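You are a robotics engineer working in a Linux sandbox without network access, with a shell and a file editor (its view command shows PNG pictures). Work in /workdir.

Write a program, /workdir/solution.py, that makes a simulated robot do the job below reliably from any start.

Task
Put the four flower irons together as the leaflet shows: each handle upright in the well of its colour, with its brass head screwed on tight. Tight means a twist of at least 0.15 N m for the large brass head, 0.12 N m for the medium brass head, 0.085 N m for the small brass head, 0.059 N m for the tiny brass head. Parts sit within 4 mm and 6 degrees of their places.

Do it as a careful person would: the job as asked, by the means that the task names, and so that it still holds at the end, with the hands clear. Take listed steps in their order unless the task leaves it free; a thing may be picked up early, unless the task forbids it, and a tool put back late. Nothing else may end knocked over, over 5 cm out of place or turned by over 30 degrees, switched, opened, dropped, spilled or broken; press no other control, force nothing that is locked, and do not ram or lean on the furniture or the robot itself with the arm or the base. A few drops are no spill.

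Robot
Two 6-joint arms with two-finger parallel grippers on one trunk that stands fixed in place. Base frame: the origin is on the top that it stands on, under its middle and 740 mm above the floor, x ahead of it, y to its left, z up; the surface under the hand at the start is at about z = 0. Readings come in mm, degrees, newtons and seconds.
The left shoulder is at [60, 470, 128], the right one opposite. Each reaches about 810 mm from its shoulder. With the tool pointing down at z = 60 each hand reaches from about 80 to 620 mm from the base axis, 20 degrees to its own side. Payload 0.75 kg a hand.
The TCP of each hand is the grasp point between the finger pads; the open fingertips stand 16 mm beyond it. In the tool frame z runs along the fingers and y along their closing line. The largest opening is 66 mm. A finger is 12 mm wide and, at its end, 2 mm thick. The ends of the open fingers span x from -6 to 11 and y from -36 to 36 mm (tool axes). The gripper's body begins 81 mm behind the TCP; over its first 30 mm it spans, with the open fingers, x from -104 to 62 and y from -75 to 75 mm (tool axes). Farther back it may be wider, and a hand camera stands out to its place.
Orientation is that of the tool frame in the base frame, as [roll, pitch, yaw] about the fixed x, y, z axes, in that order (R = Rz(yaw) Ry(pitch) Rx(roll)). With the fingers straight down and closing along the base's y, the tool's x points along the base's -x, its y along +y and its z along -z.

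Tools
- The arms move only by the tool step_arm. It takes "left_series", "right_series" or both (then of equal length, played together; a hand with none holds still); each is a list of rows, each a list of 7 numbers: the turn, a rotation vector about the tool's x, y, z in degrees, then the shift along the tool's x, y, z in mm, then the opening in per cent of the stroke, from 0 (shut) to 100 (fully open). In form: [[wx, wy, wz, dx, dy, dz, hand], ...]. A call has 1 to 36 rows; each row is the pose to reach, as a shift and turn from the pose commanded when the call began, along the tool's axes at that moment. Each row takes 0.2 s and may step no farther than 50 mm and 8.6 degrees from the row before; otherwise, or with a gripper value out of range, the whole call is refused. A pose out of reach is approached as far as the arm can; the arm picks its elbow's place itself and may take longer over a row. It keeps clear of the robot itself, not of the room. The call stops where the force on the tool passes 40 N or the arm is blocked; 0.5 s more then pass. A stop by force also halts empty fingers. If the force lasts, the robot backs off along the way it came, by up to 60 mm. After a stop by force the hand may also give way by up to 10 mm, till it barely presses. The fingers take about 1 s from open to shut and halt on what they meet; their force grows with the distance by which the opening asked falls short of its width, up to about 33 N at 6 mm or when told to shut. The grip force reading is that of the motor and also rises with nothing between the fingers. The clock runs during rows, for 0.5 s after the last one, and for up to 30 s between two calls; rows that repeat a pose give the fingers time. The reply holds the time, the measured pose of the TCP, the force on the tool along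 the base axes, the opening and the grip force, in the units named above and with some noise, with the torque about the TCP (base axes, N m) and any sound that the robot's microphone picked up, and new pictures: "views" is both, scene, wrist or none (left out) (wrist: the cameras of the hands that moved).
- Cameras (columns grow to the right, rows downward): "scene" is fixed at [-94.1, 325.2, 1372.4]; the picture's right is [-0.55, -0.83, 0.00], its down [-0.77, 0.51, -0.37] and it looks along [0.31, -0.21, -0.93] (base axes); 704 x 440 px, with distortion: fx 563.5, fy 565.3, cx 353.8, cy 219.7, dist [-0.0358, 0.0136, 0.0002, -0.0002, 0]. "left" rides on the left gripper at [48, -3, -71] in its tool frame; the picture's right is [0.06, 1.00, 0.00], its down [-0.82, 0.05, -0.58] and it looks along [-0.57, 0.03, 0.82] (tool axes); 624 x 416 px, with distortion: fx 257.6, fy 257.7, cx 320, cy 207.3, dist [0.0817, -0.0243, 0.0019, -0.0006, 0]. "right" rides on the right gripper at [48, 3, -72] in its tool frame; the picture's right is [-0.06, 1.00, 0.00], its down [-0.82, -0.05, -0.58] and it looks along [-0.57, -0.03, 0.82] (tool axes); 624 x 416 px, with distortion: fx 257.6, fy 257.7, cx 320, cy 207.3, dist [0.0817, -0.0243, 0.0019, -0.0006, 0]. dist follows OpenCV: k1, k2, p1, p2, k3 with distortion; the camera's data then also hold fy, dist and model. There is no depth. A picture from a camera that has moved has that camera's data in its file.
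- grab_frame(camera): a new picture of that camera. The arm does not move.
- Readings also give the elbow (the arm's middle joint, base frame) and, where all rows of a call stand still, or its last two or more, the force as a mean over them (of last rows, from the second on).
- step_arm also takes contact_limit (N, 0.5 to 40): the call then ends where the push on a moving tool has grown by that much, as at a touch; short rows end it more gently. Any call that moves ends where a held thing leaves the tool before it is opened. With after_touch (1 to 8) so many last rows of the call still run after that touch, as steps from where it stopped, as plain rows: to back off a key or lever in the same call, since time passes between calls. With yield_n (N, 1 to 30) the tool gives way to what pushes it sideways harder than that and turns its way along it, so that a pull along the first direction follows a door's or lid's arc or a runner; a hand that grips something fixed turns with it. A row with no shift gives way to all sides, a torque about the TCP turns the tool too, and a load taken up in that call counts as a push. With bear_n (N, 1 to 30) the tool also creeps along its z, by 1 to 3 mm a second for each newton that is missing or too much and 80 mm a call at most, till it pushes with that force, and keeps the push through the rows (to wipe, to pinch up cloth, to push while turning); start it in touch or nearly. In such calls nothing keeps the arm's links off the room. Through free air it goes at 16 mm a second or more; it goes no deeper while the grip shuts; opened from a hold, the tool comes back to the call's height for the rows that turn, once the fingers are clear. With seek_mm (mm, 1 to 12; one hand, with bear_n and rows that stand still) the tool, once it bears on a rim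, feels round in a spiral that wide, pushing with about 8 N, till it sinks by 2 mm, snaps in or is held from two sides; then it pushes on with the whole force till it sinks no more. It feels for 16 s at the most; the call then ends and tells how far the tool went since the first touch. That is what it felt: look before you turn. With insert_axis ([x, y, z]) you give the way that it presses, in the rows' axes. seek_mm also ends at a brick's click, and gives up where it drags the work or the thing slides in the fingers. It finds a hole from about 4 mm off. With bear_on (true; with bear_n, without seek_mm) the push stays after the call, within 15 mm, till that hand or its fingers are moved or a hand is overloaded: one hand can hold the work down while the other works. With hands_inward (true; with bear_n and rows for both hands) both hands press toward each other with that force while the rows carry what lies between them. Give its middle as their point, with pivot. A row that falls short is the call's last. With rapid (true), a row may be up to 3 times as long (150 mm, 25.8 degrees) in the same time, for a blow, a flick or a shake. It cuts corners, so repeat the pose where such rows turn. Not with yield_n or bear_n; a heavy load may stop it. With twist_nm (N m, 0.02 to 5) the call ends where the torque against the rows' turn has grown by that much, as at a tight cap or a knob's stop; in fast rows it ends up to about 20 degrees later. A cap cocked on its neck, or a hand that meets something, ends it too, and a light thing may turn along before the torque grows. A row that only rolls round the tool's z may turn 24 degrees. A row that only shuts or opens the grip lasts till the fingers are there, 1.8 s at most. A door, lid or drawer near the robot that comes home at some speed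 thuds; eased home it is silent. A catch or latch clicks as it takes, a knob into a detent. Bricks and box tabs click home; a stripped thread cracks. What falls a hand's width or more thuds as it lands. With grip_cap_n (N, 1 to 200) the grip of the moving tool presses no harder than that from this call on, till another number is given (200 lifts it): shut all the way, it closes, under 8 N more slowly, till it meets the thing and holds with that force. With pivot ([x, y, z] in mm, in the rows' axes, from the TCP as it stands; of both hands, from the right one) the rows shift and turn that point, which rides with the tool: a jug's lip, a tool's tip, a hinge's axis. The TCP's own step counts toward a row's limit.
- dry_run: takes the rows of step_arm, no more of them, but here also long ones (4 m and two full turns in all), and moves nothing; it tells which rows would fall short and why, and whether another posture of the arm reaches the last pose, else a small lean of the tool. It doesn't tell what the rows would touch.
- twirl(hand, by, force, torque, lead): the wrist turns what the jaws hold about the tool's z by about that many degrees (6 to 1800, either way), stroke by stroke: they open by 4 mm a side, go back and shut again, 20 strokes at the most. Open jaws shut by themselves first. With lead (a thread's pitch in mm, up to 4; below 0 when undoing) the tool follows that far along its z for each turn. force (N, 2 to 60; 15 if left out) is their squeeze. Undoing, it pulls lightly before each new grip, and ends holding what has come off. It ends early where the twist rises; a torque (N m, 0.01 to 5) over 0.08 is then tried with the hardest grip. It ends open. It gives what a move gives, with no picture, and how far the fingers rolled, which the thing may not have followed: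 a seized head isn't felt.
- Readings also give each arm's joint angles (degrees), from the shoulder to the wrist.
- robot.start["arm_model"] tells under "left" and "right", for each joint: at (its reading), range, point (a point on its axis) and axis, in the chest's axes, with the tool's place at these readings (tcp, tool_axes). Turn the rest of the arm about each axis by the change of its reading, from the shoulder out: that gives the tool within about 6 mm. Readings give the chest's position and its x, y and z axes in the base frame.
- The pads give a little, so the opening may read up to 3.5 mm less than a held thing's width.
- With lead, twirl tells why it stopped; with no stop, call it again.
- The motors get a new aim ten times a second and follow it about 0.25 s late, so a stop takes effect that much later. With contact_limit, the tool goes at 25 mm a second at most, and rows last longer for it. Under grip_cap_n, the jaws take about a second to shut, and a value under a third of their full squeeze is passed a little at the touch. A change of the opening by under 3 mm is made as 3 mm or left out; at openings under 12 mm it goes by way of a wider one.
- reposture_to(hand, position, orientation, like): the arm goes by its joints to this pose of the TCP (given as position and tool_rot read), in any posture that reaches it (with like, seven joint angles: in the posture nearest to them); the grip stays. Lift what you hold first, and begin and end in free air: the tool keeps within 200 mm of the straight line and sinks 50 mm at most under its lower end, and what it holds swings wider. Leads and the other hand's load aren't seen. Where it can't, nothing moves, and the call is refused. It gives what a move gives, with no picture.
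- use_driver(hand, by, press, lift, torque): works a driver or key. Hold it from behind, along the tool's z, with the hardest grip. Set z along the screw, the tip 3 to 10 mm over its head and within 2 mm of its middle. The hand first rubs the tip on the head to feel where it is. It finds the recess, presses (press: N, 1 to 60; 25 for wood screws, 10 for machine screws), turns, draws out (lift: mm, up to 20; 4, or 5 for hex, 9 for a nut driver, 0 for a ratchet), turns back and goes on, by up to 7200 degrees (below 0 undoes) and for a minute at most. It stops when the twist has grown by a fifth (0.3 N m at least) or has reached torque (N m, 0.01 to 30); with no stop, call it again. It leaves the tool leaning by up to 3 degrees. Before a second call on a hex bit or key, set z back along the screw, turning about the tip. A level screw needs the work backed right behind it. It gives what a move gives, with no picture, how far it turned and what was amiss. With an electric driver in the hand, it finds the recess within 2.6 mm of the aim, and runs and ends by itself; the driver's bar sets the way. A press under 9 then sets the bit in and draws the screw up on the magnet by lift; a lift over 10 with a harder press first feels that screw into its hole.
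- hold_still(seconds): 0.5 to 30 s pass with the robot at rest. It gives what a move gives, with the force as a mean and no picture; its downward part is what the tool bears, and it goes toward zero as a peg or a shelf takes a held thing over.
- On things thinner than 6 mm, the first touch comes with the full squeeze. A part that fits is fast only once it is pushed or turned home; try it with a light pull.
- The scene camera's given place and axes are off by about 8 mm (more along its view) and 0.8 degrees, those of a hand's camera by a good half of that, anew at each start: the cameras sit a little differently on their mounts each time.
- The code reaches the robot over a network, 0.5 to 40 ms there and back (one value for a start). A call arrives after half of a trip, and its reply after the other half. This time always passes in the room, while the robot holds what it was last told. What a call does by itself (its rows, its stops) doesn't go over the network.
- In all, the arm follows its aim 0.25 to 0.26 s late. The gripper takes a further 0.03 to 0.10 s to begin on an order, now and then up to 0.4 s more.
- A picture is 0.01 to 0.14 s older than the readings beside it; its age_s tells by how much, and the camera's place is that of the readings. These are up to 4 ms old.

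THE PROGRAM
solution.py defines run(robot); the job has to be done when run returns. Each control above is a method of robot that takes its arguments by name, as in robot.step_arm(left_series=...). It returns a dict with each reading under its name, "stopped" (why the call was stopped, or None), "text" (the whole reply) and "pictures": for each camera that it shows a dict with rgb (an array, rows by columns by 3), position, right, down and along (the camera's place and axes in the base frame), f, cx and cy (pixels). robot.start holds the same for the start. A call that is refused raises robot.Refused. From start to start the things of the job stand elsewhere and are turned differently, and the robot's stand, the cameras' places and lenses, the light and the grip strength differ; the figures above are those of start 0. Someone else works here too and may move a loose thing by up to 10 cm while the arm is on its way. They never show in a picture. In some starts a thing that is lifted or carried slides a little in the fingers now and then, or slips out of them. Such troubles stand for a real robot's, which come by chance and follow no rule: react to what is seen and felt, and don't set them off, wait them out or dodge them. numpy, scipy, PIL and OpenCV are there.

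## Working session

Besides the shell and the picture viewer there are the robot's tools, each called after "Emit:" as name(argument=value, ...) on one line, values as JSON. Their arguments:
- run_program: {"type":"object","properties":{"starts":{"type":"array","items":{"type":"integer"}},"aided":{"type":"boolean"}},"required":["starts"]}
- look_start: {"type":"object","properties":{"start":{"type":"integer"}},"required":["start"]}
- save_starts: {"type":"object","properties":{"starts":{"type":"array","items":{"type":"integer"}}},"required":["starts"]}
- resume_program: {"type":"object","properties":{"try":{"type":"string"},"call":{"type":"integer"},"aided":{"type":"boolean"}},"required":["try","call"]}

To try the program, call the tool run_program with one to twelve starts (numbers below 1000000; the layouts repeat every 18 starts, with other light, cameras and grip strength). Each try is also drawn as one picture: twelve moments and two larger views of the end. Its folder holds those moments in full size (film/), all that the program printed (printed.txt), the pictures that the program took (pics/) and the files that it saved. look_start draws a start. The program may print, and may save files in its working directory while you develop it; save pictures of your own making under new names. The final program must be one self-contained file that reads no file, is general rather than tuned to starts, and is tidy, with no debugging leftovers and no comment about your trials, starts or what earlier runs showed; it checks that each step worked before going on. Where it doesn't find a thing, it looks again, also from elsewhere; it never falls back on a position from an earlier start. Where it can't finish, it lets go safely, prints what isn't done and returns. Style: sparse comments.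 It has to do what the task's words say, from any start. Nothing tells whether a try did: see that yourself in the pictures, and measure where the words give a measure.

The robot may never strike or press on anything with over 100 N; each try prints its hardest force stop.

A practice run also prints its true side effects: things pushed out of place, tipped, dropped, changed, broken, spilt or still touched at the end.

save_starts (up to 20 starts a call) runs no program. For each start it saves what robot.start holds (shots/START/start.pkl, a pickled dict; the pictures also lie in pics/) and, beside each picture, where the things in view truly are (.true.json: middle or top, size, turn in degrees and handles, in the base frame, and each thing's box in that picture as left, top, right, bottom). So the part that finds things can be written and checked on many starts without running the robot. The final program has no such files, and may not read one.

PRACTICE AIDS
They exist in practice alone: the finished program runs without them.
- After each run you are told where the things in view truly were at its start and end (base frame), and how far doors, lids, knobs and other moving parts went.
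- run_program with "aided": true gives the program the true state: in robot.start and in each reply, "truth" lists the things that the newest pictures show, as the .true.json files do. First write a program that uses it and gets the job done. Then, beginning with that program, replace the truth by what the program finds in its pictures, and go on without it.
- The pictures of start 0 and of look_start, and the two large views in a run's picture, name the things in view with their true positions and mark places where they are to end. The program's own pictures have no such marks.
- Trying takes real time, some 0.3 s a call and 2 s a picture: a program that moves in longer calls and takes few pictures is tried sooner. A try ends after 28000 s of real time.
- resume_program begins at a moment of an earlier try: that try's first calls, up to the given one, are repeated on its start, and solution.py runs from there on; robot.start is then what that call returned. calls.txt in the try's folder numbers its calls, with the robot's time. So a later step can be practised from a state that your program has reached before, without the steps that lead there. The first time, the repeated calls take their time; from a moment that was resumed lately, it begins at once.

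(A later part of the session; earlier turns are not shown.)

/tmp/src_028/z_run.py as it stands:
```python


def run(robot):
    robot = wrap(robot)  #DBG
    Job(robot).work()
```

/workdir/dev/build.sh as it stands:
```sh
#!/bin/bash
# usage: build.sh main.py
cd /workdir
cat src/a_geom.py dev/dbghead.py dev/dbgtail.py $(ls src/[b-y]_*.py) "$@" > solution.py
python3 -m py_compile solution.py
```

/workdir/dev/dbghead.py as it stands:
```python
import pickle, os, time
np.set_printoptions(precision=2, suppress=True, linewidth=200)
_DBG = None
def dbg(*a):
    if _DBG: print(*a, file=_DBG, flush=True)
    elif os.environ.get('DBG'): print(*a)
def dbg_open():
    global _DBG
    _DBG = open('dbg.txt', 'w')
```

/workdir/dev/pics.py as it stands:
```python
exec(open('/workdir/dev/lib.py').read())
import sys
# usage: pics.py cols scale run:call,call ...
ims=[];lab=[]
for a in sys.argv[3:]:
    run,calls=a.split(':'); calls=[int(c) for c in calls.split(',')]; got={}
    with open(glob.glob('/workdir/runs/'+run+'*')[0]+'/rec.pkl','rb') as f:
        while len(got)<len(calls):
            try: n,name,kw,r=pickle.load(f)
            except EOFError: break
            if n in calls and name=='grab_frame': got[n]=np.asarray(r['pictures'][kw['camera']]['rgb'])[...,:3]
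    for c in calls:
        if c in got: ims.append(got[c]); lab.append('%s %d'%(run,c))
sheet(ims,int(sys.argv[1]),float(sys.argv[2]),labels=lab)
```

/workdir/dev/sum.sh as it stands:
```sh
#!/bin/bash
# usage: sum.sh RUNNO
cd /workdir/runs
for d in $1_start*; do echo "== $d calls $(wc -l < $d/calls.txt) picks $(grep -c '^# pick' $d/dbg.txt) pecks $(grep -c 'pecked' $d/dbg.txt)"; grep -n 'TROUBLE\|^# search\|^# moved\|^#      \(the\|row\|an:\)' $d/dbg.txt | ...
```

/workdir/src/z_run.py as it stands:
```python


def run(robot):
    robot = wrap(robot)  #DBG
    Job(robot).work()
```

Emit:
resume_program(try="030_start27", call=396, aided=true)

```text
start 27: the program ran to its end; ended at 618 s after 14 calls; force stops 0; side effects: none; picture: runs/031_start27/film.png
truly, at the start (base frame, mm): red iron handle middle [331.0, 378.0, 22.0], turned -83.0 degrees; green iron handle middle [315.0, 497.0, 22.0], turned -83.0 degrees; blue iron handle middle [338.0, 318.0, 22.0], turned -83.0 degrees; yellow iron handle middle [323.0, 437.0, 22.0], turned -83.0 degrees; large brass head middle [369.0, 113.0, 13.0], turned -152.0 degrees; medium brass head middle [444.0, -293.0, 10.0], turned -81.0 degrees; small brass head middle [105.0, -332.0, 8.0], turned -121.0 degrees; tiny brass head middle [300.0, -277.0, 45.0], turned -90.0 degrees; leaflet middle [499.0, 36.0, 133.0], turned -85.0 degrees; drilled block middle [300.0, -247.0, 21.0], turned -90.0 degrees; handle rest middle [327.0, 407.0, 7.0], turned -83.0 degrees
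truly, at the end (base frame, mm): red iron handle middle [283.0, 170.0, 76.0], turned -66.0 degrees; green iron handle middle [282.0, 103.0, 76.0], turned -75.0 degrees; blue iron handle middle [338.0, 318.0, 22.0], turned -83.0 degrees; yellow iron handle middle [323.0, 437.0, 22.0], turned -83.0 degrees; large brass head middle [283.0, 170.0, 182.0], turned -14.0 degrees; medium brass head middle [282.0, 104.0, 177.0], turned -76.0 degrees; small brass head middle [105.0, -332.0, 8.0], turned -121.0 degrees; tiny brass head middle [300.0, -277.0, 45.0], turned -90.0 degrees; leaflet middle [499.0, 36.0, 133.0], turned -85.0 degrees; drilled block middle [300.0, -247.0, 21.0], turned -90.0 degrees; handle rest middle [327.0, 408.0, 7.0], turned -83.0 degrees
```

```bash
cd /workdir; dev/build.sh src/z_run.py; df -h /workdir | tail -1
```

```text
/dev/vda        252G  7.7G   74G  10% /
```

Emit:
run_program(starts=[33,34,35,36,37,40,41], aided=true)

```text
start 33: the program ran to its end; ended at 964 s after 680 calls; force stops 0; side effects: none; picture: runs/032_start33/film.png
truly, at the start (base frame, mm): red iron handle middle [290.0, 356.0, 22.0], turned -115.0 degrees; green iron handle middle [341.0, 464.0, 22.0], turned -115.0 degrees; blue iron handle middle [264.0, 302.0, 22.0], turned -115.0 degrees; yellow iron handle middle [315.0, 410.0, 22.0], turned -115.0 degrees; large brass head middle [391.0, -268.0, 13.0], turned 84.0 degrees; medium brass head middle [356.0, -69.0, 10.0], turned -180.0 degrees; small brass head middle [274.0, -95.0, 8.0], turned -154.0 degrees; tiny brass head middle [239.0, -302.0, 45.0], turned -94.0 degrees; leaflet middle [529.0, 43.0, 133.0], turned -88.0 degrees; handle rest middle [302.0, 383.0,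 7.0], turned -115.0 degrees; drilled block middle [241.0, -272.0, 21.0], turned -94.0 degrees; grey stock box middle [548.0, -380.0, 29.0], turned -88.0 degrees
truly, at the end (base frame, mm): red iron handle middle [232.0, 168.0, 76.0], turned -77.0 degrees; green iron handle middle [233.0, 103.0, 76.0], turned -85.0 degrees; blue iron handle middle [233.0, 37.0, 76.0], turned -91.0 degrees; yellow iron handle middle [232.0, -29.0, 76.0], turned -103.0 degrees; large brass head middle [232.0, 168.0, 182.0], turned -58.0 degrees; medium brass head middle [234.0, 103.0, 177.0], turned -74.0 degrees; small brass head middle [233.0, 38.0, 174.0], turned -51.0 degrees; tiny brass head middle [232.0, -29.0, 171.0], turned -127.0 degrees; handle rest middle [302.0, 383.0, 7.0], turned -115.0 degrees; drilled block middle [241.0, -272.0, 21.0], turned -94.0 degrees; grey stock box middle [548.0, -380.0, 29.0], turned -88.0 degrees
The large head is on the red handle, tightened with 0.24 N m.
The medium head is on the green handle, tightened with 0.18 N m.
The small head is on the blue handle, tightened with 0.19 N m.
The tiny head is on the yellow handle, tightened with 0.10 N m.

start 34: the program ran to its end; ended at 979 s after 692 calls; force stops 0; side effects: none; picture: runs/032_start34/film.png
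truly, at the start (base frame, mm): red iron handle middle [289.0, 249.0, 22.0], turned -103.0 degrees; green iron handle middle [315.0, 366.0, 22.0], turned -103.0 degrees; blue iron handle middle [275.0, 190.0, 22.0], turned -103.0 degrees; yellow iron handle middle [302.0, 307.0, 22.0], turned -103.0 degrees; large brass head middle [224.0, -37.0, 13.0], turned 79.0 degrees; medium brass head middle [408.0, -297.0, 10.0], turned 107.0 degrees; small brass head middle [197.0, -163.0, 8.0], turned 101.0 degrees; tiny brass head middle [308.0, -385.0, 45.0], turned -89.0 degrees; handle rest middle [295.0, 278.0, 7.0], turned -103.0 degrees; leaflet middle [577.0, 71.0, 133.0], turned -88.0 degrees; drilled block middle [308.0, -355.0, 21.0], turned -89.0 degrees
truly, at the end (base frame, mm): red iron handle middle [283.0, 69.0, 76.0], turned 144.0 degrees; green iron handle middle [283.0, 3.0, 76.0], turned -93.0 degrees; blue iron handle middle [284.0, -63.0, 76.0], turned -82.0 degrees; yellow iron handle middle [283.0, -129.0, 76.0], turned -82.0 degrees; large brass head middle [284.0, 68.0, 182.0], turned -63.0 degrees; medium brass head middle [282.0, 4.0, 177.0], turned -38.0 degrees; small brass head middle [284.0, -63.0, 174.0], turned 47.0 degrees; tiny brass head middle [283.0, -129.0, 171.0], turned -29.0 degrees; drilled block middle [307.0, -356.0, 21.0], turned -89.0 degrees; handle rest middle [295.0, 279.0, 7.0], turned -103.0 degrees
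Trouble: the small head has slipped out of the fingers
The large head is on the red handle, tightened with 0.23 N m.
The medium head is on the green handle, tightened with 0.20 N m.
The small head is on the blue handle, tightened with 0.18 N m.
The tiny head is on the yellow handle, tightened with 0.10 N m.

start 35: the program ran to its end; ended at 1030 s after 704 calls; force stops 0; side effects: none; picture: runs/032_start35/film.png
truly, at the start (base frame, mm): red iron handle middle [360.0, 333.0, 22.0], turned -69.0 degrees; green iron handle middle [317.0, 444.0, 22.0], turned -69.0 degrees; blue iron handle middle [382.0, 277.0, 22.0], turned -69.0 degrees; yellow iron handle middle [338.0, 389.0, 22.0], turned -69.0 degrees; large brass head middle [280.0, -341.0, 13.0], turned 61.0 degrees; medium brass head middle [233.0, -194.0, 10.0], turned 155.0 degrees; small brass head middle [326.0, -69.0, 45.0], turned -158.0 degrees; drilled block middle [435.0, -253.0, 21.0], turned -66.0 degrees; handle rest middle [349.0, 361.0, 7.0], turned -69.0 degrees; leaflet middle [637.0, 20.0, 133.0], turned -90.0 degrees
truly, at the end (base frame, mm): red iron handle middle [333.0, 118.0, 76.0], turned 146.0 degrees; green iron handle middle [334.0, 53.0, 76.0], turned -73.0 degrees; blue iron handle middle [333.0, -13.0, 76.0], turned -91.0 degrees; yellow iron handle middle [334.0, -79.0, 76.0], turned -81.0 degrees; large brass head middle [333.0, 118.0, 182.0], turned -60.0 degrees; medium brass head middle [334.0, 56.0, 177.0], turned -55.0 degrees; small brass head middle [333.0, -13.0, 174.0], turned 138.0 degrees; tiny brass head middle [334.0, -79.0, 171.0], turned -83.0 degrees; handle rest middle [349.0, 360.0, 7.0], turned -69.0 degrees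; drilled block middle [435.0, -253.0, 21.0], turned -66.0 degrees
Trouble: the right arm stopped in row 1 (right hand): the held thing left the tool
The large head is on the red handle, tightened with 0.28 N m.
The medium head is on the green handle, tightened with 0.19 N m.
The small head is on the blue handle, tightened with 0.18 N m.
The tiny head is on the yellow handle, tightened with 0.11 N m.

start 36: the program ran to its end; ended at 956 s after 675 calls; force stops 0; side effects: none; picture: runs/032_start36/film.png
truly, at the start (base frame, mm): red iron handle middle [411.0, 320.0, 22.0], turned -64.0 degrees; green iron handle middle [359.0, 428.0, 22.0], turned -64.0 degrees; blue iron handle middle [437.0, 266.0, 22.0], turned -64.0 degrees; yellow iron handle middle [385.0, 374.0, 22.0], turned -64.0 degrees; large brass head middle [412.0, -74.0, 13.0], turned 155.0 degrees; medium brass head middle [416.0, -367.0, 10.0], turned 67.0 degrees; small brass head middle [407.0, -187.0, 8.0], turned -17.0 degrees; tiny brass head middle [237.0, -330.0, 45.0], turned -100.0 degrees; drilled block middle [242.0, -300.0, 21.0], turned -100.0 degrees; handle rest middle [398.0, 347.0, 7.0], turned -64.0 degrees; leaflet middle [627.0, 37.0, 133.0], turned -89.0 degrees
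truly, at the end (base frame, mm): red iron handle middle [332.0, 118.0, 76.0], turned 135.0 degrees; green iron handle middle [333.0, 52.0, 76.0], turned -66.0 degrees; blue iron handle middle [332.0, -14.0, 76.0], turned -67.0 degrees; yellow iron handle middle [333.0, -79.0, 76.0], turned -83.0 degrees; large brass head middle [332.0, 118.0, 182.0], turned -61.0 degrees; medium brass head middle [332.0, 52.0, 177.0], turned -61.0 degrees; small brass head middle [333.0, -14.0, 174.0], turned -74.0 degrees; tiny brass head middle [333.0, -79.0, 171.0], turned -137.0 degrees; drilled block middle [242.0, -300.0, 21.0], turned -100.0 degrees; handle rest middle [398.0, 347.0, 7.0], turned -64.0 degrees
The large head is on the red handle, tightened with 0.27 N m.
The medium head is on the green handle, tightened with 0.23 N m.
The small head is on the blue handle, tightened with 0.19 N m.
The tiny head is on the yellow handle, tightened with 0.13 N m.

start 37: the program ran to its end; ended at 2328 s after 1339 calls; force stops 0; side effects: none; picture: runs/032_start37/film.png
truly, at the start (base frame, mm): red iron handle middle [245.0, 294.0, 22.0], turned -89.0 degrees; green iron handle middle [242.0, 414.0, 22.0], turned -89.0 degrees; blue iron handle middle [247.0, 234.0, 22.0], turned -89.0 degrees; yellow iron handle middle [244.0, 354.0, 22.0], turned -89.0 degrees; large brass head middle [427.0, -277.0, 13.0], turned 77.0 degrees; medium brass head middle [259.0, -232.0, 10.0], turned 46.0 degrees; small brass head middle [404.0, -12.0, 8.0], turned 61.0 degrees; tiny brass head middle [358.0, -325.0, 45.0], turned -90.0 degrees; drilled block middle [358.0, -295.0, 21.0], turned -90.0 degrees; handle rest middle [245.0, 324.0, 7.0], turned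 -89.0 degrees; leaflet middle [604.0, -52.0, 133.0], turned -90.0 degrees
truly, at the end (base frame, mm): red iron handle middle [333.0, 119.0, 76.0], turned 132.0 degrees; green iron handle middle [336.0, 53.0, 76.0], turned -75.0 degrees; blue iron handle middle [333.0, -13.0, 76.0], turned -67.0 degrees; yellow iron handle middle [333.0, -79.0, 76.0], turned -86.0 degrees; large brass head middle [333.0, 120.0, 182.0], turned -41.0 degrees; medium brass head middle [342.0, 53.0, 180.0], turned -78.0 degrees; small brass head middle [334.0, -13.0, 174.0], turned -109.0 degrees; tiny brass head middle [333.0, -79.0, 171.0], turned -115.0 degrees; handle rest middle [244.0, 325.0, 7.0], turned -89.0 degrees; drilled block middle [358.0, -295.0, 21.0], turned -90.0 degrees
Trouble: the medium head is not in its place
Trouble: the medium head was not found
Trouble: the medium head was not found
Trouble: the medium head was not found
Trouble: the medium head was not found
Trouble: the medium head was not found
Trouble: the medium head was not found
Trouble: the medium head was not found
Trouble: the medium head was not found
Trouble: the medium head was not found
Trouble: the medium head was not found
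Trouble: the medium head was not found
Trouble: the medium head was not found
The large head is on the red handle, tightened with 0.20 N m.
Not done: the medium head is not on the green handle.
The small head is on the blue handle, tightened with 0.14 N m.
The tiny head is on the yellow handle, tightened with 0.09 N m.

start 40: the program ran to its end; ended at 61 s after 33 calls; force stops 0; side effects: none; picture: runs/032_start40/film.png
truly, at the start (base frame, mm): red iron handle middle [254.0, 272.0, 22.0], turned -62.0 degrees; green iron handle middle [197.0, 377.0, 22.0], turned -62.0 degrees; blue iron handle middle [283.0, 219.0, 22.0], turned -62.0 degrees; yellow iron handle middle [226.0, 324.0, 22.0], turned -62.0 degrees; large brass head middle [252.0, -434.0, 13.0], turned -156.0 degrees; medium brass head middle [420.0, -273.0, 10.0], turned -59.0 degrees; small brass head middle [392.0, -430.0, 8.0], turned 69.0 degrees; tiny brass head middle [292.0, -254.0, 45.0], turned -73.0 degrees; grey stock box middle [648.0, -430.0, 29.0], turned -88.0 degrees; drilled block middle [283.0, -225.0, 21.0], turned -73.0 degrees; leaflet middle [598.0, 121.0, 133.0], turned -86.0 degrees; handle rest middle [240.0, 298.0, 7.0], turned -62.0 degrees; black stock box middle [628.0, -748.0, 29.0], turned -93.0 degrees
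truly, at the end (base frame, mm): red iron handle middle [254.0, 272.0, 22.0], turned -62.0 degrees; green iron handle middle [197.0, 377.0, 22.0], turned -62.0 degrees; blue iron handle middle [283.0, 219.0, 22.0], turned -62.0 degrees; yellow iron handle middle [226.0, 324.0, 22.0], turned -62.0 degrees; large brass head middle [252.0, -434.0, 13.0], turned -156.0 degrees; medium brass head middle [420.0, -273.0, 10.0], turned -59.0 degrees; small brass head middle [392.0, -430.0, 8.0], turned 69.0 degrees; tiny brass head middle [292.0, -254.0, 45.0], turned -73.0 degrees; handle rest middle [240.0, 298.0, 7.0], turned -62.0 degrees; drilled block middle [283.0, -225.0, 21.0], turned -73.0 degrees
Trouble: the stand was not seen well enough
Trouble: list index out of range
Trouble: list index out of range
Not done: the red handle is not in its well.
Not done: the green handle is not in its well.
Not done: the blue handle is not in its well.
Not done: the yellow handle is not in its well.

start 41: the program ran to its end; ended at 961 s after 682 calls; force stops 0; side effects: none; picture: runs/032_start41/film.png
truly, at the start (base frame, mm): red iron handle middle [258.0, 255.0, 22.0], turned -74.0 degrees; green iron handle middle [225.0, 370.0, 22.0], turned -74.0 degrees; blue iron handle middle [275.0, 197.0, 22.0], turned -74.0 degrees; yellow iron handle middle [242.0, 312.0, 22.0], turned -74.0 degrees; large brass head middle [367.0, -159.0, 13.0], turned -60.0 degrees; medium brass head middle [521.0, -330.0, 10.0], turned 142.0 degrees; small brass head middle [303.0, -287.0, 8.0], turned -99.0 degrees; tiny brass head middle [189.0, -302.0, 45.0], turned -55.0 degrees; handle rest middle [250.0, 284.0, 7.0], turned -74.0 degrees; leaflet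 middle [545.0, 75.0, 133.0], turned -93.0 degrees; drilled block middle [172.0, -278.0, 21.0], turned -55.0 degrees
truly, at the end (base frame, mm): red iron handle middle [283.0, 69.0, 76.0], turned 146.0 degrees; green iron handle middle [283.0, 3.0, 76.0], turned -96.0 degrees; blue iron handle middle [282.0, -64.0, 76.0], turned -75.0 degrees; yellow iron handle middle [284.0, -129.0, 76.0], turned -92.0 degrees; large brass head middle [282.0, 68.0, 182.0], turned -75.0 degrees; medium brass head middle [284.0, 4.0, 177.0], turned -61.0 degrees; small brass head middle [282.0, -65.0, 174.0], turned -53.0 degrees; tiny brass head middle [284.0, -129.0, 171.0], turned -41.0 degrees; drilled block middle [172.0, -278.0, 21.0], turned -55.0 degrees; handle rest middle [249.0, 285.0, 7.0], turned -74.0 degrees; cream rose middle [162.0, 805.0, 71.0], turned -180.0 degrees
The large head is on the red handle, tightened with 0.24 N m.
The medium head is on the green handle, tightened with 0.23 N m.
The small head is on the blue handle, tightened with 0.18 N m.
The tiny head is on the yellow handle, tightened with 0.17 N m.
```

```bash
cd /workdir; dev/sum.sh 032 4; echo; grep -v 'rows at' runs/032_start40/dbg.txt | cut -c1-200 | head -60; cat src/c_stand.py
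```

```text
== 032_start33 calls 680 picks 8 pecks 4
== 032_start34 calls 692 picks 9 pecks 4
750:# TROUBLE the small head has slipped out of the fingers 
753:# search small head [ 228.09 -234.32   20.  ]
== 032_start35 calls 704 picks 8 pecks 5
1005:# TROUBLE the right arm stopped in row 1 (right hand): the held thing left the tool 
== 032_start36 calls 675 picks 8 pecks 4
== 032_start37 calls 1339 picks 9 pecks 4
588:# TROUBLE the medium head is not in its place 
592:# search medium head [331.99  55.24 209.  ]
730:# TROUBLE the medium head was not found 
734:# search medium head None
== 032_start40 calls 33 picks 0 pecks 0
51:# TROUBLE the stand was not seen well enough 
53:# TROUBLE list index out of range Traceback (most recent call last):
65:# TROUBLE list index out of range Traceback (most recent call last):
== 032_start41 calls 682 picks 8 pecks 4

   [call 4 picture {'camera': 'left'}]
sighting [-0. -0. -0.  0. -0.  0.]
calibrated [325.14  72.62  -0.93] rms 0.17576033631441795 max 0.7413075265966412 [-0.1   0.16  0.11 -1.85  0.19  1.07 -0.03  0.03 -0.   -0.04 -0.54  0.83] [0. 0. 0. 0. 0. 0. 0. 0. 0. 0. 0. 0.]
   [call 6 picture {'camera': 'left'}]
sighting [  0.92  -0.11  -1.14  -3.17 -40.53 -11.38]
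calibrated [322.17  49.23  -7.37] rms 1.2630714837629968 max 3.252061900201413 [ -0.5    1.39  -1.7   -3.82   1.01  -5.49  -0.23   0.05   0.17 -16.2  -15.95  -4.46] [0. 0. 0. 0. 0. 0. 0. 0. 0. 0. 0. 0
   [call 8 picture {'camera': 'left'}]
no sighting
   [call 10 picture {'camera': 'left'}]
no sighting
   [call 12 picture {'camera': 'left'}]
no sighting
   [call 14 picture {'camera': 'left'}]
sighting [ 2.63 -1.5  -5.98  8.   19.73 13.9 ]
   [call 16 picture {'camera': 'left'}]
no sighting
   [call 18 picture {'camera': 'left'}]
no sighting
   [call 20 picture {'camera': 'left'}]
no sighting
   [call 22 picture {'camera': 'left'}]
sighting [  3.36  -0.33  -3.39  22.29  18.12 -14.86]
   [call 24 picture {'camera': 'left'}]
sighting [ 3.71  0.14 -2.74  3.29 10.94 -4.4 ]
   [call 26 picture {'camera': 'left'}]
no sighting
   [call 28 picture {'camera': 'left'}]
sighting [ 0.87 -3.37 -4.95 14.44 16.01 -6.76]
   [call 30 picture {'camera': 'left'}]
sighting [ -2.52   0.16  -1.03 -14.13   1.31  -1.1 ]
calibrated [319.54  33.61  -8.87] rms 7.735260830890774 max 42.68742680628988 [ -0.51   1.99   0.94  -2.8   -2.64  -5.93   0.5    0.44   0.48 -20.33   0.09 -21.61] [0. 0. 0. 0. 0. 0. 0. 0. 0. 0. 0. 0.
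   [call 32 picture {'camera': 'left'}]
sighting [ 4.59 -3.82 -5.9  41.98 24.54 12.79]
# TROUBLE the stand was not seen well enough 
# TROUBLE list index out of range Traceback (most recent call last):
  File "solution.py", line 2107, in persist
    task(*arguments)
    ~~~~^^^^^^^^^^^^
  File "solution.py", line 1386, in survey
    views += self.learn_arm(arm) + self.sweep(arm)
             ~~~~~~~~~~~~~~^^^^^
  File "solution.py", line 1361, in learn_arm
    arm.gain = white_balance([arm.locate(views[-1])], self.stand)
                                         ~~~~~^^^^
IndexError: list index out of range

# TROUBLE list index out of range Traceback (most recent call last):
  File "solution.py", line 2107, in persist
    task(*arguments)
    ~~~~^^^^^^^^^^^^
  File "solution.py", line 1386, in survey
    views += self.learn_arm(arm) + self.sweep(arm)
             ~~~~~~~~~~~~~~^^^^^
  File "solution.py", line 1361, in learn_arm
    arm.gain = white_balance([arm.locate(views[-1])], self.stand)
                                         ~~~~~^^^^
IndexError: list index out of range


# ------------------------------------------------- the stand, and calibration

STAND_SIZE, WELL_PITCH, WELL_RADIUS, WELL_DEPTH = np.array([70., 270., 50.]), 66., 14.45, 40.
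WELLS = np.array([[0, (1.5 - k) * WELL_PITCH, STAND_SIZE[2]] for k in range(4)])


def box_edges(size, holes, radius):
    """Points, tangents, outward normals and kinds (0 rim, 1 top edge, 2 foot) of a drilled box."""
    w, l, h = size
    rows = [(c + radius * heading(a), heading(a + 90), heading(a), 0) for c in holes for a in range(0, 360, 12)]
    for s in (-1, 1):
        rows += [([s * w / 2, t * l, h], Y, s * X, 1) for t in np.linspace(-0.48, 0.48, 40)]
        rows += [([t * w, s * l / 2, h], X, s * Y, 1) for t in np.linspace(-0.42, 0.42, 10)]
    return [np.array(column, float) for column in zip(*rows)]


STAND_EDGES = box_edges(STAND_SIZE, WELLS, WELL_RADIUS)


def best_match(views, colour, z, centre, span, size, template, yaws, scales=(1,), ignore=None):
    """Lays a template over the views' map of a level plane; returns score, pose and apparent scale."""
    res, half = 2., size[1] / 2 + 36
    gx, gy = np.meshgrid(*[c + np.arange(-s - half, s + half + 0.1, res) for c, s in zip(centre, span)], indexing='ij')
    P, total, count = np.stack([gx, gy, np.full(gx.shape, z)], -1), 0, 0
    for view in views:
        uv = view.project(P)
        seen = ~view.blind(uv)
        total, count = total + seen * (2 * view.sample(view.paint(colour), uv) - 1), count + seen
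    plan = total / np.maximum(count, 1)
    if ignore:
        plan[ignore(P)] = -0.5
    tx, ty = np.meshgrid(*[np.arange(-half, half + 0.1, res)] * 2, indexing='ij')
    best = (-np.inf,)
    for yaw in yaws:
        for scale in scales:
            c, s = heading(yaw)[:2] / scale
            u, v = tx * c + ty * s, ty * c - tx * s
            weights = template(u, v, np.maximum(abs(u) - size[0] / 2, abs(v) - size[1] / 2))
            score = cv2.matchTemplate(plan.astype(np.float32), weights.astype(np.float32), cv2.TM_CCORR)
            score *= res ** 2 / (scale * size[0] * size[1])
            i, j = np.unravel_index(score.argmax(), score.shape)
            if score[i, j] > best[0]:
                best = (score[i, j], pose(turn(yaw * Z), [gx[i, j] + half, gy[i, j] + half, 0]), scale)
    return best


def plain_top(u, v, outside):
    return np.where(outside < 0, 1., np.where(outside < 10, -0.5, 0))


def stand_top(u, v, outside):
    in_well = np.hypot(u[..., None], v[..., None] - WELLS[:, 1]).min(-1) < WELL_RADIUS
    return np.where(in_well, -4, plain_top(u, v, outside))


def box_edge_points(view, edges, T, reach):
    """Where the box's edges lie in the picture; T is the camera in the box's frame."""
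    P, tangent, outward, kind = edges
    uv, n, steps, colours, ok = view.profiles(P, tangent, outward, reach, T)
    g = colours[:, 2:] - colours[:, :-2]
    bright, cool = g[..., 0] + g[..., 1], g[..., 2] - g[..., 0]
    facing = np.sum((T[:3, 3] - P) * outward, 1) / norm(T[:3, 3] - P)
    strength = np.where((kind == 0)[:, None], bright, np.where((facing > 0)[:, None], -bright, cool))
    offset, height = peaks(strength, steps[1:-1])
    ok &= (height > 6) & ((kind == 0) | (facing < -0.005) | (facing > 0.07))
    return ok, uv + offset[:, None] * n, n


def sight_stand(view, centre, span):
    """The camera's pose in the stand's frame, with its weight matrix; None if not seen well."""
    score, place, scale = best_match([view], 'wood', STAND_SIZE[2], centre, (span, span), STAND_SIZE, stand_top,
                                     range(-12, 13, 3), (0.9, 0.95, 1, 1.05, 1.1))
    if score < 0.3:
        return None
    marks = np.array([[u, v, STAND_SIZE[2]] for u in (-35, 35) for v in (-100, -33, 33, 100)])
    target = view.project(apply(place, marks * [scale, scale, 1]))
    seen = target[:, 0] > -999
    T0 = inv(place) @ view.T
    x = least_squares(lambda v: np.r_[(view.project(marks, T0 @ nudge(v)) - target)[seen].ravel(),
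                                      0.5 * v[:3], 0.1 * v[3:]], np.zeros(6)).x
    T = T0 @ nudge(x)
    for reach in (10, 8, 6, 4, 3, 2, 2):
        ok, found, n = box_edge_points(view, STAND_EDGES, T, reach)
        if ok.sum() < 70:
            return None

        def misfit(v):
            return np.sum((view.project(STAND_EDGES[0][ok], T @ nudge(v)) - found[ok]) * n[ok], 1)

        fit = least_squares(lambda v: np.r_[misfit(v), 0.02 * v[:3]], np.zeros(6), loss='cauchy', f_scale=reach / 4)
        T = T @ nudge(fit.x)
    r, J = jacobian(misfit, np.zeros(6))
    good = abs(r) < 0.6
    if good.sum() < 70 or good.mean() < 0.7:
        return None
    spread = np.linalg.inv(J[good].T @ J[good] / 0.45 ** 2 + 1e-4 * np.eye(6)) + np.diag([0.04] * 3 + [0.2] * 3) ** 2
    return T, np.linalg.cholesky(np.linalg.inv(spread)).T


def white_balance(views, stand):
    """The gains that give the stand's top the chroma WOOD."""
    P = apply(stand, [[x, y, STAND_SIZE[2]] for x in (-26, 26) for y in range(-120, 121, 10)])
    tones = [chroma(v.sample(v.smooth, v.project(P)) / v.gain)[~v.blind(v.project(P))] for v in views]
    red, blue = np.exp(WOOD - np.median(np.concatenate(tones), 0))
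    return np.array([red, 1, blue])


JOINT_SPREAD = np.array([1., 0.7, 0.7, 2.5, 2.5, 3.])
MOUNT_SPREAD = np.array([0.4, 0.4, 0.4, 5., 5., 5.])


def calibrate(arms, stand):
    """Fits each arm's joint offsets and camera mount, and the stand's place, to all sightings."""

    def misfit(x):
        place = inv(pose(turn(x[2] * Z), [x[0], x[1], 0]))
        out = [x[2:3] / 3]
        for arm, v in zip(arms, x[3:].reshape(-1, 12)):
            out += [v[:6] / JOINT_SPREAD, v[6:] / MOUNT_SPREAD]
            for q, camera, T, weight in arm.sightings:
                model = place @ forward(arm.sign, q + v[:6]) @ camera @ nudge(v[6:])
                out.append(weight @ twist(inv(T) @ model))
        return np.concatenate(out)

    x = np.concatenate([stand[:2, 3], [azimuth(stand[:, 0])]] + [np.r_[a.offsets, a.mount_error] for a in arms])
    for _ in range(5):
        r, J = jacobian(misfit, x, 1e-3)
        w = 1 / np.sqrt(1 + (r / 3) ** 2) ** (0.5 if _ < 2 else 1)
        x = x - np.linalg.lstsq(J * w[:, None], r * w, rcond=None)[0]
    for arm, v in zip(arms, x[3:].reshape(-1, 12)):
        arm.offsets, arm.mount_error = v[:6], v[6:]
    dbg('calibrated', x[:3], 'rms', np.sqrt(np.mean(r ** 2)), 'max', abs(r).max(), *x[3:].reshape(-1, 12))  #DBG
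    calibrate.cov = np.linalg.inv(J.T @ J)  #DBG
    return pose(turn(x[2] * Z), [x[0], x[1], 0])
```

```bash
cd /workdir; n=$(grep -n 'TROUBLE the medium head is not in' runs/032_start37/dbg.txt | head -1 | cut -d: -f1); sed -n "$((n-32)),$((n+40))p" runs/032_start37/dbg.txt | cut -c1-200
```

```text
      bore [-1.25  0.5 ] 0.99
#   gauge [ 4.89 -3.33 12.58] bore [330.84  57.96 142.22] clues 3 res 0.7 tilt 1.4 TRUE [ 4.71 -1.78 11.26] tilts 1 1
   right 2 rows at [333.84  51.79 217.78] lag [ 2.79 -2.32  0.94] F [ 0.7 -0.3  0.1] w 26.1 20.9 t 455.2  
     settle [ 0.34 -1.53  0.13]
   right 1 rows at [332.91  51.33 217.94] lag [ 1.6  -3.   -1.26] F [-5.2 -5.2 -1.6] w 26.1 20.9 t 455.9  
     settle [-0.84 -2.03  0.29]
   right 1 rows at [332.91  51.43 217.94] lag [ 1.67 -2.86 -1.27] F [-4.  -4.  -1.2] w 26.1 21.0 t 456.7  
     settle [-0.86 -1.81  0.31]
      tip [-0.86 -1.81  3.31] F [-4.  -4.  -1.2]
   right 3 rows at [333.15  53.08 210.47] lag [ 1.87 -1.26  3.54] F [1.8 0.5 1.1] w 26.1 20.6 t 457.8  
      tip [-0.24  0.17 -4.16] F [1.8 0.5 1.1]
      tip [-0.24  0.17 -4.16] F [1.8 0.5 1.1]
      tip [-0.24  0.17 -4.16] F [1.8 0.5 1.1]
   right 3 rows at [332.76  53.18 209.87] lag [ 1.47 -1.16  6.94] F [1.9 0.8 3.1] w 26.1 21.4 t 459.0  
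      tip [-0.69  0.77 -4.72] F [1.9 0.8 3.1]
   right 4 rows at [333.85  54.76 207.82] lag [2.71 0.73 4.34] F [5.2 5.  4.2] w 25.8 20.5 t 460.3  
#      pecked [ 0.96  3.47 -6.69]
   right 4 rows at [333.01  53.71 210.4 ] lag [  2.    -0.63 -24.39] F [ 1.   0.7 -6.9] w 25.5 21.6 t 461.7  
#      rise 0.2 F [ 1.   0.7 -6.9]
   right 3 rows at [333.14  54.07 212.48] lag [  2.2   -0.23 -29.29] F [ 0.9  1.7 -9.2] w 25.5 20.8 t 462.8  
#      rise 0.3 F [ 0.9  1.7 -9.2]
   right 4 rows at [331.05  53.4  211.29] lag [ 0.92 -0.5   4.54] F [1.1 0.6 1.9] w 25.2 20.6 t 464.1  
   right 3 rows at [330.61  53.19 210.41] lag [ 0.52 -0.7   3.64] F [1.5 0.5 2.1] w 45.2 0.0 t 465.5  {'grip_cap_n': 200}
   right 3 rows at [342.49  18.41 220.87] lag [ 0.15  3.37 -6.56] F [ 4.3  4.  -0.5] w 45.2 0.3 t 466.6  
   left 1 rows at [326.04  51.75 114.48] lag [-0.44 -0.41 -0.19] F [-1.5  4.4 -0.2] w 26.1 20.8 t 467.4  
     settle [-0.2   0.19  2.93]
   left 3 rows at [326.23  51.58 114.78] lag [-0.24 -0.51  0.11] F [-0.9  4.4  1.5] w 46.1 0.1 t 468.7  {'grip_cap_n': 200}
   left 3 rows at [295.04  32.31 127.18] lag [2.41 0.61 1.24] F [-1.4  8.4 -0.1] w 46.1 0.1 t 469.9  
   [call 283 picture {'camera': 'right'}]
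      refit medium head 10 shift [ 1.56  0.09 -0.16] axis [3.55 1.68 0.14] 13 0.18
      refit medium head 26 shift [10.14 -1.21  3.63] axis [-3.54 -1.17  0.12] 16 0.22
# confirm medium head None
# TROUBLE the medium head is not in its place 
   left 17 rows at [196.67 401.93 302.6 ] lag [0.69 1.22 2.98] F [ 2.5 -2.   2.4] w 46.1 0.0 t 474.2  
   right 15 rows at [ 194.89 -404.02  299.88] lag [-1.29 -1.01  0.04] F [1.7 2.8 2.9] w 45.2 0.0 t 478.0  
=== checkpoint step call 285
# search medium head [331.99  55.24 209.  ]
   left 12 rows at [276.06 143.76 270.26] lag [-1.04  4.27 -2.69] F [-1.   1.7 -2.5] w 46.1 0.0 t 481.1  
   [call 287 picture {'camera': 'left'}]
   right 14 rows at [297.73 -41.46 270.  ] lag [-1.26 -6.98 -0.71] F [-2.5 -4.2 -1.7] w 45.2 0.1 t 484.7  
   [call 289 picture {'camera': 'right'}]
      refit medium head 10 shift [17.07 -8.17 -4.21] axis [  5.56 -12.39   1.63] 69 0.93
      refit medium head 10 shift [12.94  7.76 -3.36] axis [ 1.96 12.94  1.51] 70 0.95
#   verify medium head [349.06  47.07 204.79] [ 0.1  -0.22 -0.97] shares 0.93 0.95 apart [  4.13 -15.93  -0.85] TRUE off [ 10. -12.  -4.] at [342.0, 53.0, 180.0] tilt 4
   left 4 rows at [263.18 180.56 223.1 ] lag [-1.47 -0.72  4.23] F [ 0.6 -1.   2.3] w 46.1 0.0 t 486.4  
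   [call 291 picture {'camera': 'left'}]
   right 4 rows at [297.29 -81.84 223.82] lag [-3.56  0.63  5.13] F [ 0.1 -0.6  1.1] w 45.2 0.1 t 488.0  
   [call 293 picture {'camera': 'right'}]
   left 17 rows at [411.7  130.24 186.36] lag [ 1.67 -0.5  -0.51] F [ 4.  -3.4  1.3] w 46.1 0.1 t 492.4  
   [call 295 picture {'camera': 'left'}]
   candidate medium head [236.91 -60.46  71.6 ] [0.22 0.38 0.9 ] 38 0.12 3
   candidate medium head [ 160.36 -139.4    24.41] [0.37 0.92 0.08] 68 0.33 2
   candidate medium head [ 186.13 -116.76  122.79] [ 0.6   0.66 -0.46] 39 0.38 1
   candidate medium head [ 156.18 -144.19  115.18] [0.72 0.46 0.53] 24 0.23 1
#   candidate 0.23 3
   right 13 rows at [ 209.37 -140.11  160.89] lag [ 2.14 -1.53 -1.49] F [2.8 4.5 0.3] w 45.2 0.1 t 496.4  
   [call 297 picture {'camera': 'right'}]
   right 25 rows at [ 148.73 -115.22  114.17] lag [2.67 0.78 3.96] F [1.2 0.3 2.1] w 45.2 0.0 t 502.3  
   [call 299 picture {'camera': 'right'}]
      refit medium head 10 shift [ 1.25 -5.9   2.47] axis [-0.03  0.02 -0.03] 6 0.09
      refit medium head 26 shift [-29.83   0.9  -89.93] axis [ 14.5  -20.23  25.95] 56 0.64
      refit medium head 10 shift [ 16.48  -9.69 -40.03] axis [  8.23  -5.2  -15.67] 24 0.35
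      refit medium head 26 shift [ 26.49 -20.94 -65.9 ] axis [-27.79 -14.7   37.66] 51 0.58
#   verify medium head [ 130.53 -138.5   -65.52] [0.63 0.57 0.53] shares 0.64 0.58 apart [-56.32  21.85 -24.03] TRUE off [-193. -175. -230.] at [342.0, 53.0, 180.0] tilt 4
#   candidate 0.21 3
   right 11 rows at [188.77 -84.58 201.2 ] lag [-2.4  -1.89  0.68] F [-2.2 -5.4 -1.8] w 45.2 0.0 t 505.4  
   [call 301 picture {'camera': 'right'}]
   right 35 rows at [ 243.15 -110.28  194.42] lag [-0.16  1.25 -3.48] F [3.3 5.5 0.8] w 45.2 0.1 t 513.2  
   [call 303 picture {'camera': 'right'}]
      refit medium head 10 shift [0. 0. 0.] axis [0. 0. 0.] 0 0.0
      refit medium head 26 shift [0. 0. 0.] axis [0. 0. 0.] 0 0.0
      refit medium head 10 shift [0. 0. 0.] axis [0. 0. 0.] 0 0.0
      refit medium head 26 shift [0. 0. 0.] axis [0. 0. 0.] 0 0.0
```

```bash
cd /workdir; export OMP_NUM_THREADS=1; python3 dev/pics.py 3 0.75 032_start37:283,287,289 032_start40:4,6,14; cat src/g_find.py
```

```text
# ----------------------------------------------------------- finding things

BLOCK_SIZE, LEAFLET_WIDTH = np.array([70., 240., 42.]), 420.
BLOCK_EDGES = box_edges(BLOCK_SIZE, [], 0)
TABLE_MIDDLE, TABLE_SPAN = np.array([290., 0.]), np.array([330., 640.])


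def find_leaflet(views):
    """The middle of the leaflet's lower edge, with x pointing away from the robot."""
    def foot(u, v, outside):
        return np.where(abs(u) > 20, 0, np.where(abs(v) < LEAFLET_WIDTH / 2, np.sign(u), -1. * (u > 0) * (outside < 30)))

    score, place, _ = best_match([v for v in views if v.eye[2] > 200], 'paper', 0, (480, 30), (130, 220),
                                 (40, LEAFLET_WIDTH), foot, range(-24, 25, 2))
    dbg('leaflet', score, place[:2, 3], azimuth(place[:, 0]))  #DBG
    return place if score > 0.4 else None


def find_block(views, stand, rack):
    def other_wood(P):
        return (abs(apply(inv(stand), P)) < STAND_SIZE / 2 + [6, 6, 99]).all(-1) | (norm(P[..., :2] - rack) < 140)

    score, place, _ = best_match([v for v in views if v.eye[2] > 200], 'wood', BLOCK_SIZE[2], TABLE_MIDDLE,
                                 (260, 480), BLOCK_SIZE, plain_top, range(-90, 90, 4), ignore=other_wood)
    if score < 0.65:
        return None
    for reach in (6, 4, 3, 2):
        edges = [box_edge_points(v, BLOCK_EDGES, inv(place) @ v.T, reach) for v in views]

        def moved(x):
            return place @ nudge([0, 0, *x, 0])

        def misfit(x):
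            P = apply(moved(x), BLOCK_EDGES[0])
            return np.concatenate([0.1 * x] + [np.sum((v.project(P) - uv) * n, 1)[ok] for v, (ok, uv, n) in zip(views, edges)])

        place = moved(least_squares(misfit, np.zeros(3), loss='cauchy', f_scale=reach / 4).x)
    dbg('block', score, place[:2, 3], azimuth(place[:, 0]))  #DBG
    return place


def ball_votes(views, part, C):
    """How well a ball of the part's colour and girth at each of the places C fits the views."""
    a = np.radians(np.arange(0, 360, 30))[:, None]
    rings = np.repeat([[0.65 * part.girth], [1.1 * part.girth + 2.5]], 12, 0)
    total = np.zeros(len(C))
    for view in views:
        seen = view.sees(C)
        if seen.any():
            sight = unit(C[seen] - view.eye)[:, None]
            u = unit(np.cross(sight, view.T[:3, 1]))
            P = C[seen, None] + rings * np.tile(np.cos(a) * u + np.sin(a) * np.cross(sight, u), (2, 1))
            paint = view.sample(view.paint(part.colour), view.project(P))
            weight = ramp(norm(C[seen] - view.eye), 750, 300)
            total[seen] += weight * (paint[:, :12].mean(1) - part.roundness * paint[:, 12:].mean(1) - 0.25)
    return total


def shaft_votes(views, part, origins, axes):
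    """How well the part's shaft fits the views at each of these poses."""
    s = np.linspace(*part.shaft, 10)
    r = part.radius(s)
    across = np.concatenate([0.5 * r, -0.5 * r, r + 3.5, -r - 3.5])[:, None]
    spine = origins[:, None] + np.tile(s, 4)[:, None] * axes[:, None]
    total = np.zeros(len(axes))
    for view in views:
        side = unit(np.cross(axes, origins - view.eye))
        paint = view.sample(view.paint(part.colour), view.project(spine + across * side[:, None])).reshape(-1, 4, 10)
        fits = (paint[:, 0] + paint[:, 1] - paint[:, 2] - paint[:, 3]) / 2 - 0.15
        total += ramp(norm(origins - view.eye), 750, 300) * (fits * view.sees(spine[:, :10])).mean(1)
    return total


def blob_places(views, part):
    """Places along the lines of sight through the thickest points of the part's colour."""
    places = [np.zeros((0, 3))]
    for view in views:
        mask = cv2.morphologyEx((view.paint(part.colour) > 0.4).astype(np.uint8), cv2.MORPH_CLOSE, np.ones((5, 5)))
        depth = cv2.distanceTransform(mask, cv2.DIST_L2, 5)
        rows, columns = np.nonzero((depth > 2) & (depth >= cv2.dilate(depth, np.ones((11, 11)))))
        order = np.argsort(-depth[rows, columns])[:60]
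        if len(order):
            rows, columns = rows[order], columns[order]
            rays = view.rays(np.c_[columns, rows])
            ranges = np.arange(60, 700, 6.)
            P = view.eye + rays[:, None] * ranges[:, None]
            size = (depth[rows, columns][:, None] + 0.5) * ranges * (rays @ view.T[:3, 2])[:, None] / view.K[0, 0]
            places.append(P[(size > 0.5 * part.girth) & (size < 1.4 * part.girth)])
    P = np.concatenate(places)
    return P[(P[:, 2] > part.girth - 5) & (P[:, 2] < 125) & (abs(P[:, :2] - TABLE_MIDDLE) < TABLE_SPAN).all(1)]


def likely_poses(views, part, bench):
    """The likeliest poses of a loose part, each with a score."""
    rng = np.random.default_rng(0)
    C = blob_places(views, part)
    C = C[bench.vacant(C)]
    votes, found = ball_votes(views, part, C), []
    for _ in range(4):
        if not len(C) or votes.max() < 0.2:
            break
        c = C[votes.argmax()]
        votes[norm(C - c) < 0.6 * part.length] = 0
        for spread in (3, 1.5):
            near = np.maximum(c + spread * rng.normal(size=(100, 3)), [-999, -999, part.girth - 4])
            c = near[ball_votes(views, part, near).argmax()]
        seeing = [v for v in views if norm(v.eye - c) < 600 and v.sees(c + 8 * np.r_[np.eye(3), -np.eye(3)]).any()]
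        seeing = sorted(seeing, key=lambda v: norm(v.eye - c))[:10]
        axes = unit(rng.normal(size=(2500, 3)))
        origins = c - axes * rng.uniform(*part.thick, (2500, 1))
        for spread in (1, 0.5, 0.25):
            above = np.minimum(origins[:, 2], origins[:, 2] + part.length * axes[:, 2]) > -2
            best = np.repeat(np.argsort(-np.where(above, shaft_votes(seeing, part, origins, axes), -99))[:8], 40)
            T = along(axes[best[0]], origins[best[0]])
            jitter = spread * rng.normal(size=(2, len(best), 3))
            middle = origins[best] + np.mean(part.thick) * axes[best] + np.ptp(part.thick) / 20 * jitter[0]
            axes = unit(axes[best] + 0.08 * jitter[1])
            origins = middle - np.mean(part.thick) * axes
        for M in part.lookalikes(T) if seeing else []:
            M, mm, degrees = bench.at_rest(part, M, 5, 6)
            M, agree, share = fit_part(part, M, seeing, near_pose(M, mm, degrees, part.middle), (6, 4, 3, 2))
            share *= 1 if np.min(degrees) < 6 else 0.85
            dbg('   candidate', part.name, M[:3, 3], M[:3, 2], agree, round(share, 2), len(seeing))  #DBG
            if agree >= 20 and share > 0.25:
                found.append((share * agree / (agree + 30), M))
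    return sorted(found, key=lambda offer: -offer[0])


def find_parts(views, parts, bench):
    """The pose of each part that is seen; parts of one colour compete for what is there."""
    found, taken = {}, np.zeros((0, 3))
    offers = [(score, part, T) for part in parts for score, T in likely_poses(views, part, bench)]
    for score, part, T in sorted(offers, key=lambda offer: -offer[0]):
        spine = apply(T, np.arange(0, part.length, 6)[:, None] * Z)
        if part not in found and (norm(spine[:, None] - taken) < 10).any(1).mean() < 0.2:
            found[part], taken = T, np.r_[taken, spine]
            dbg('   found', part.name, T[:3, 3], T[:3, 2], score)  #DBG
    return found
```

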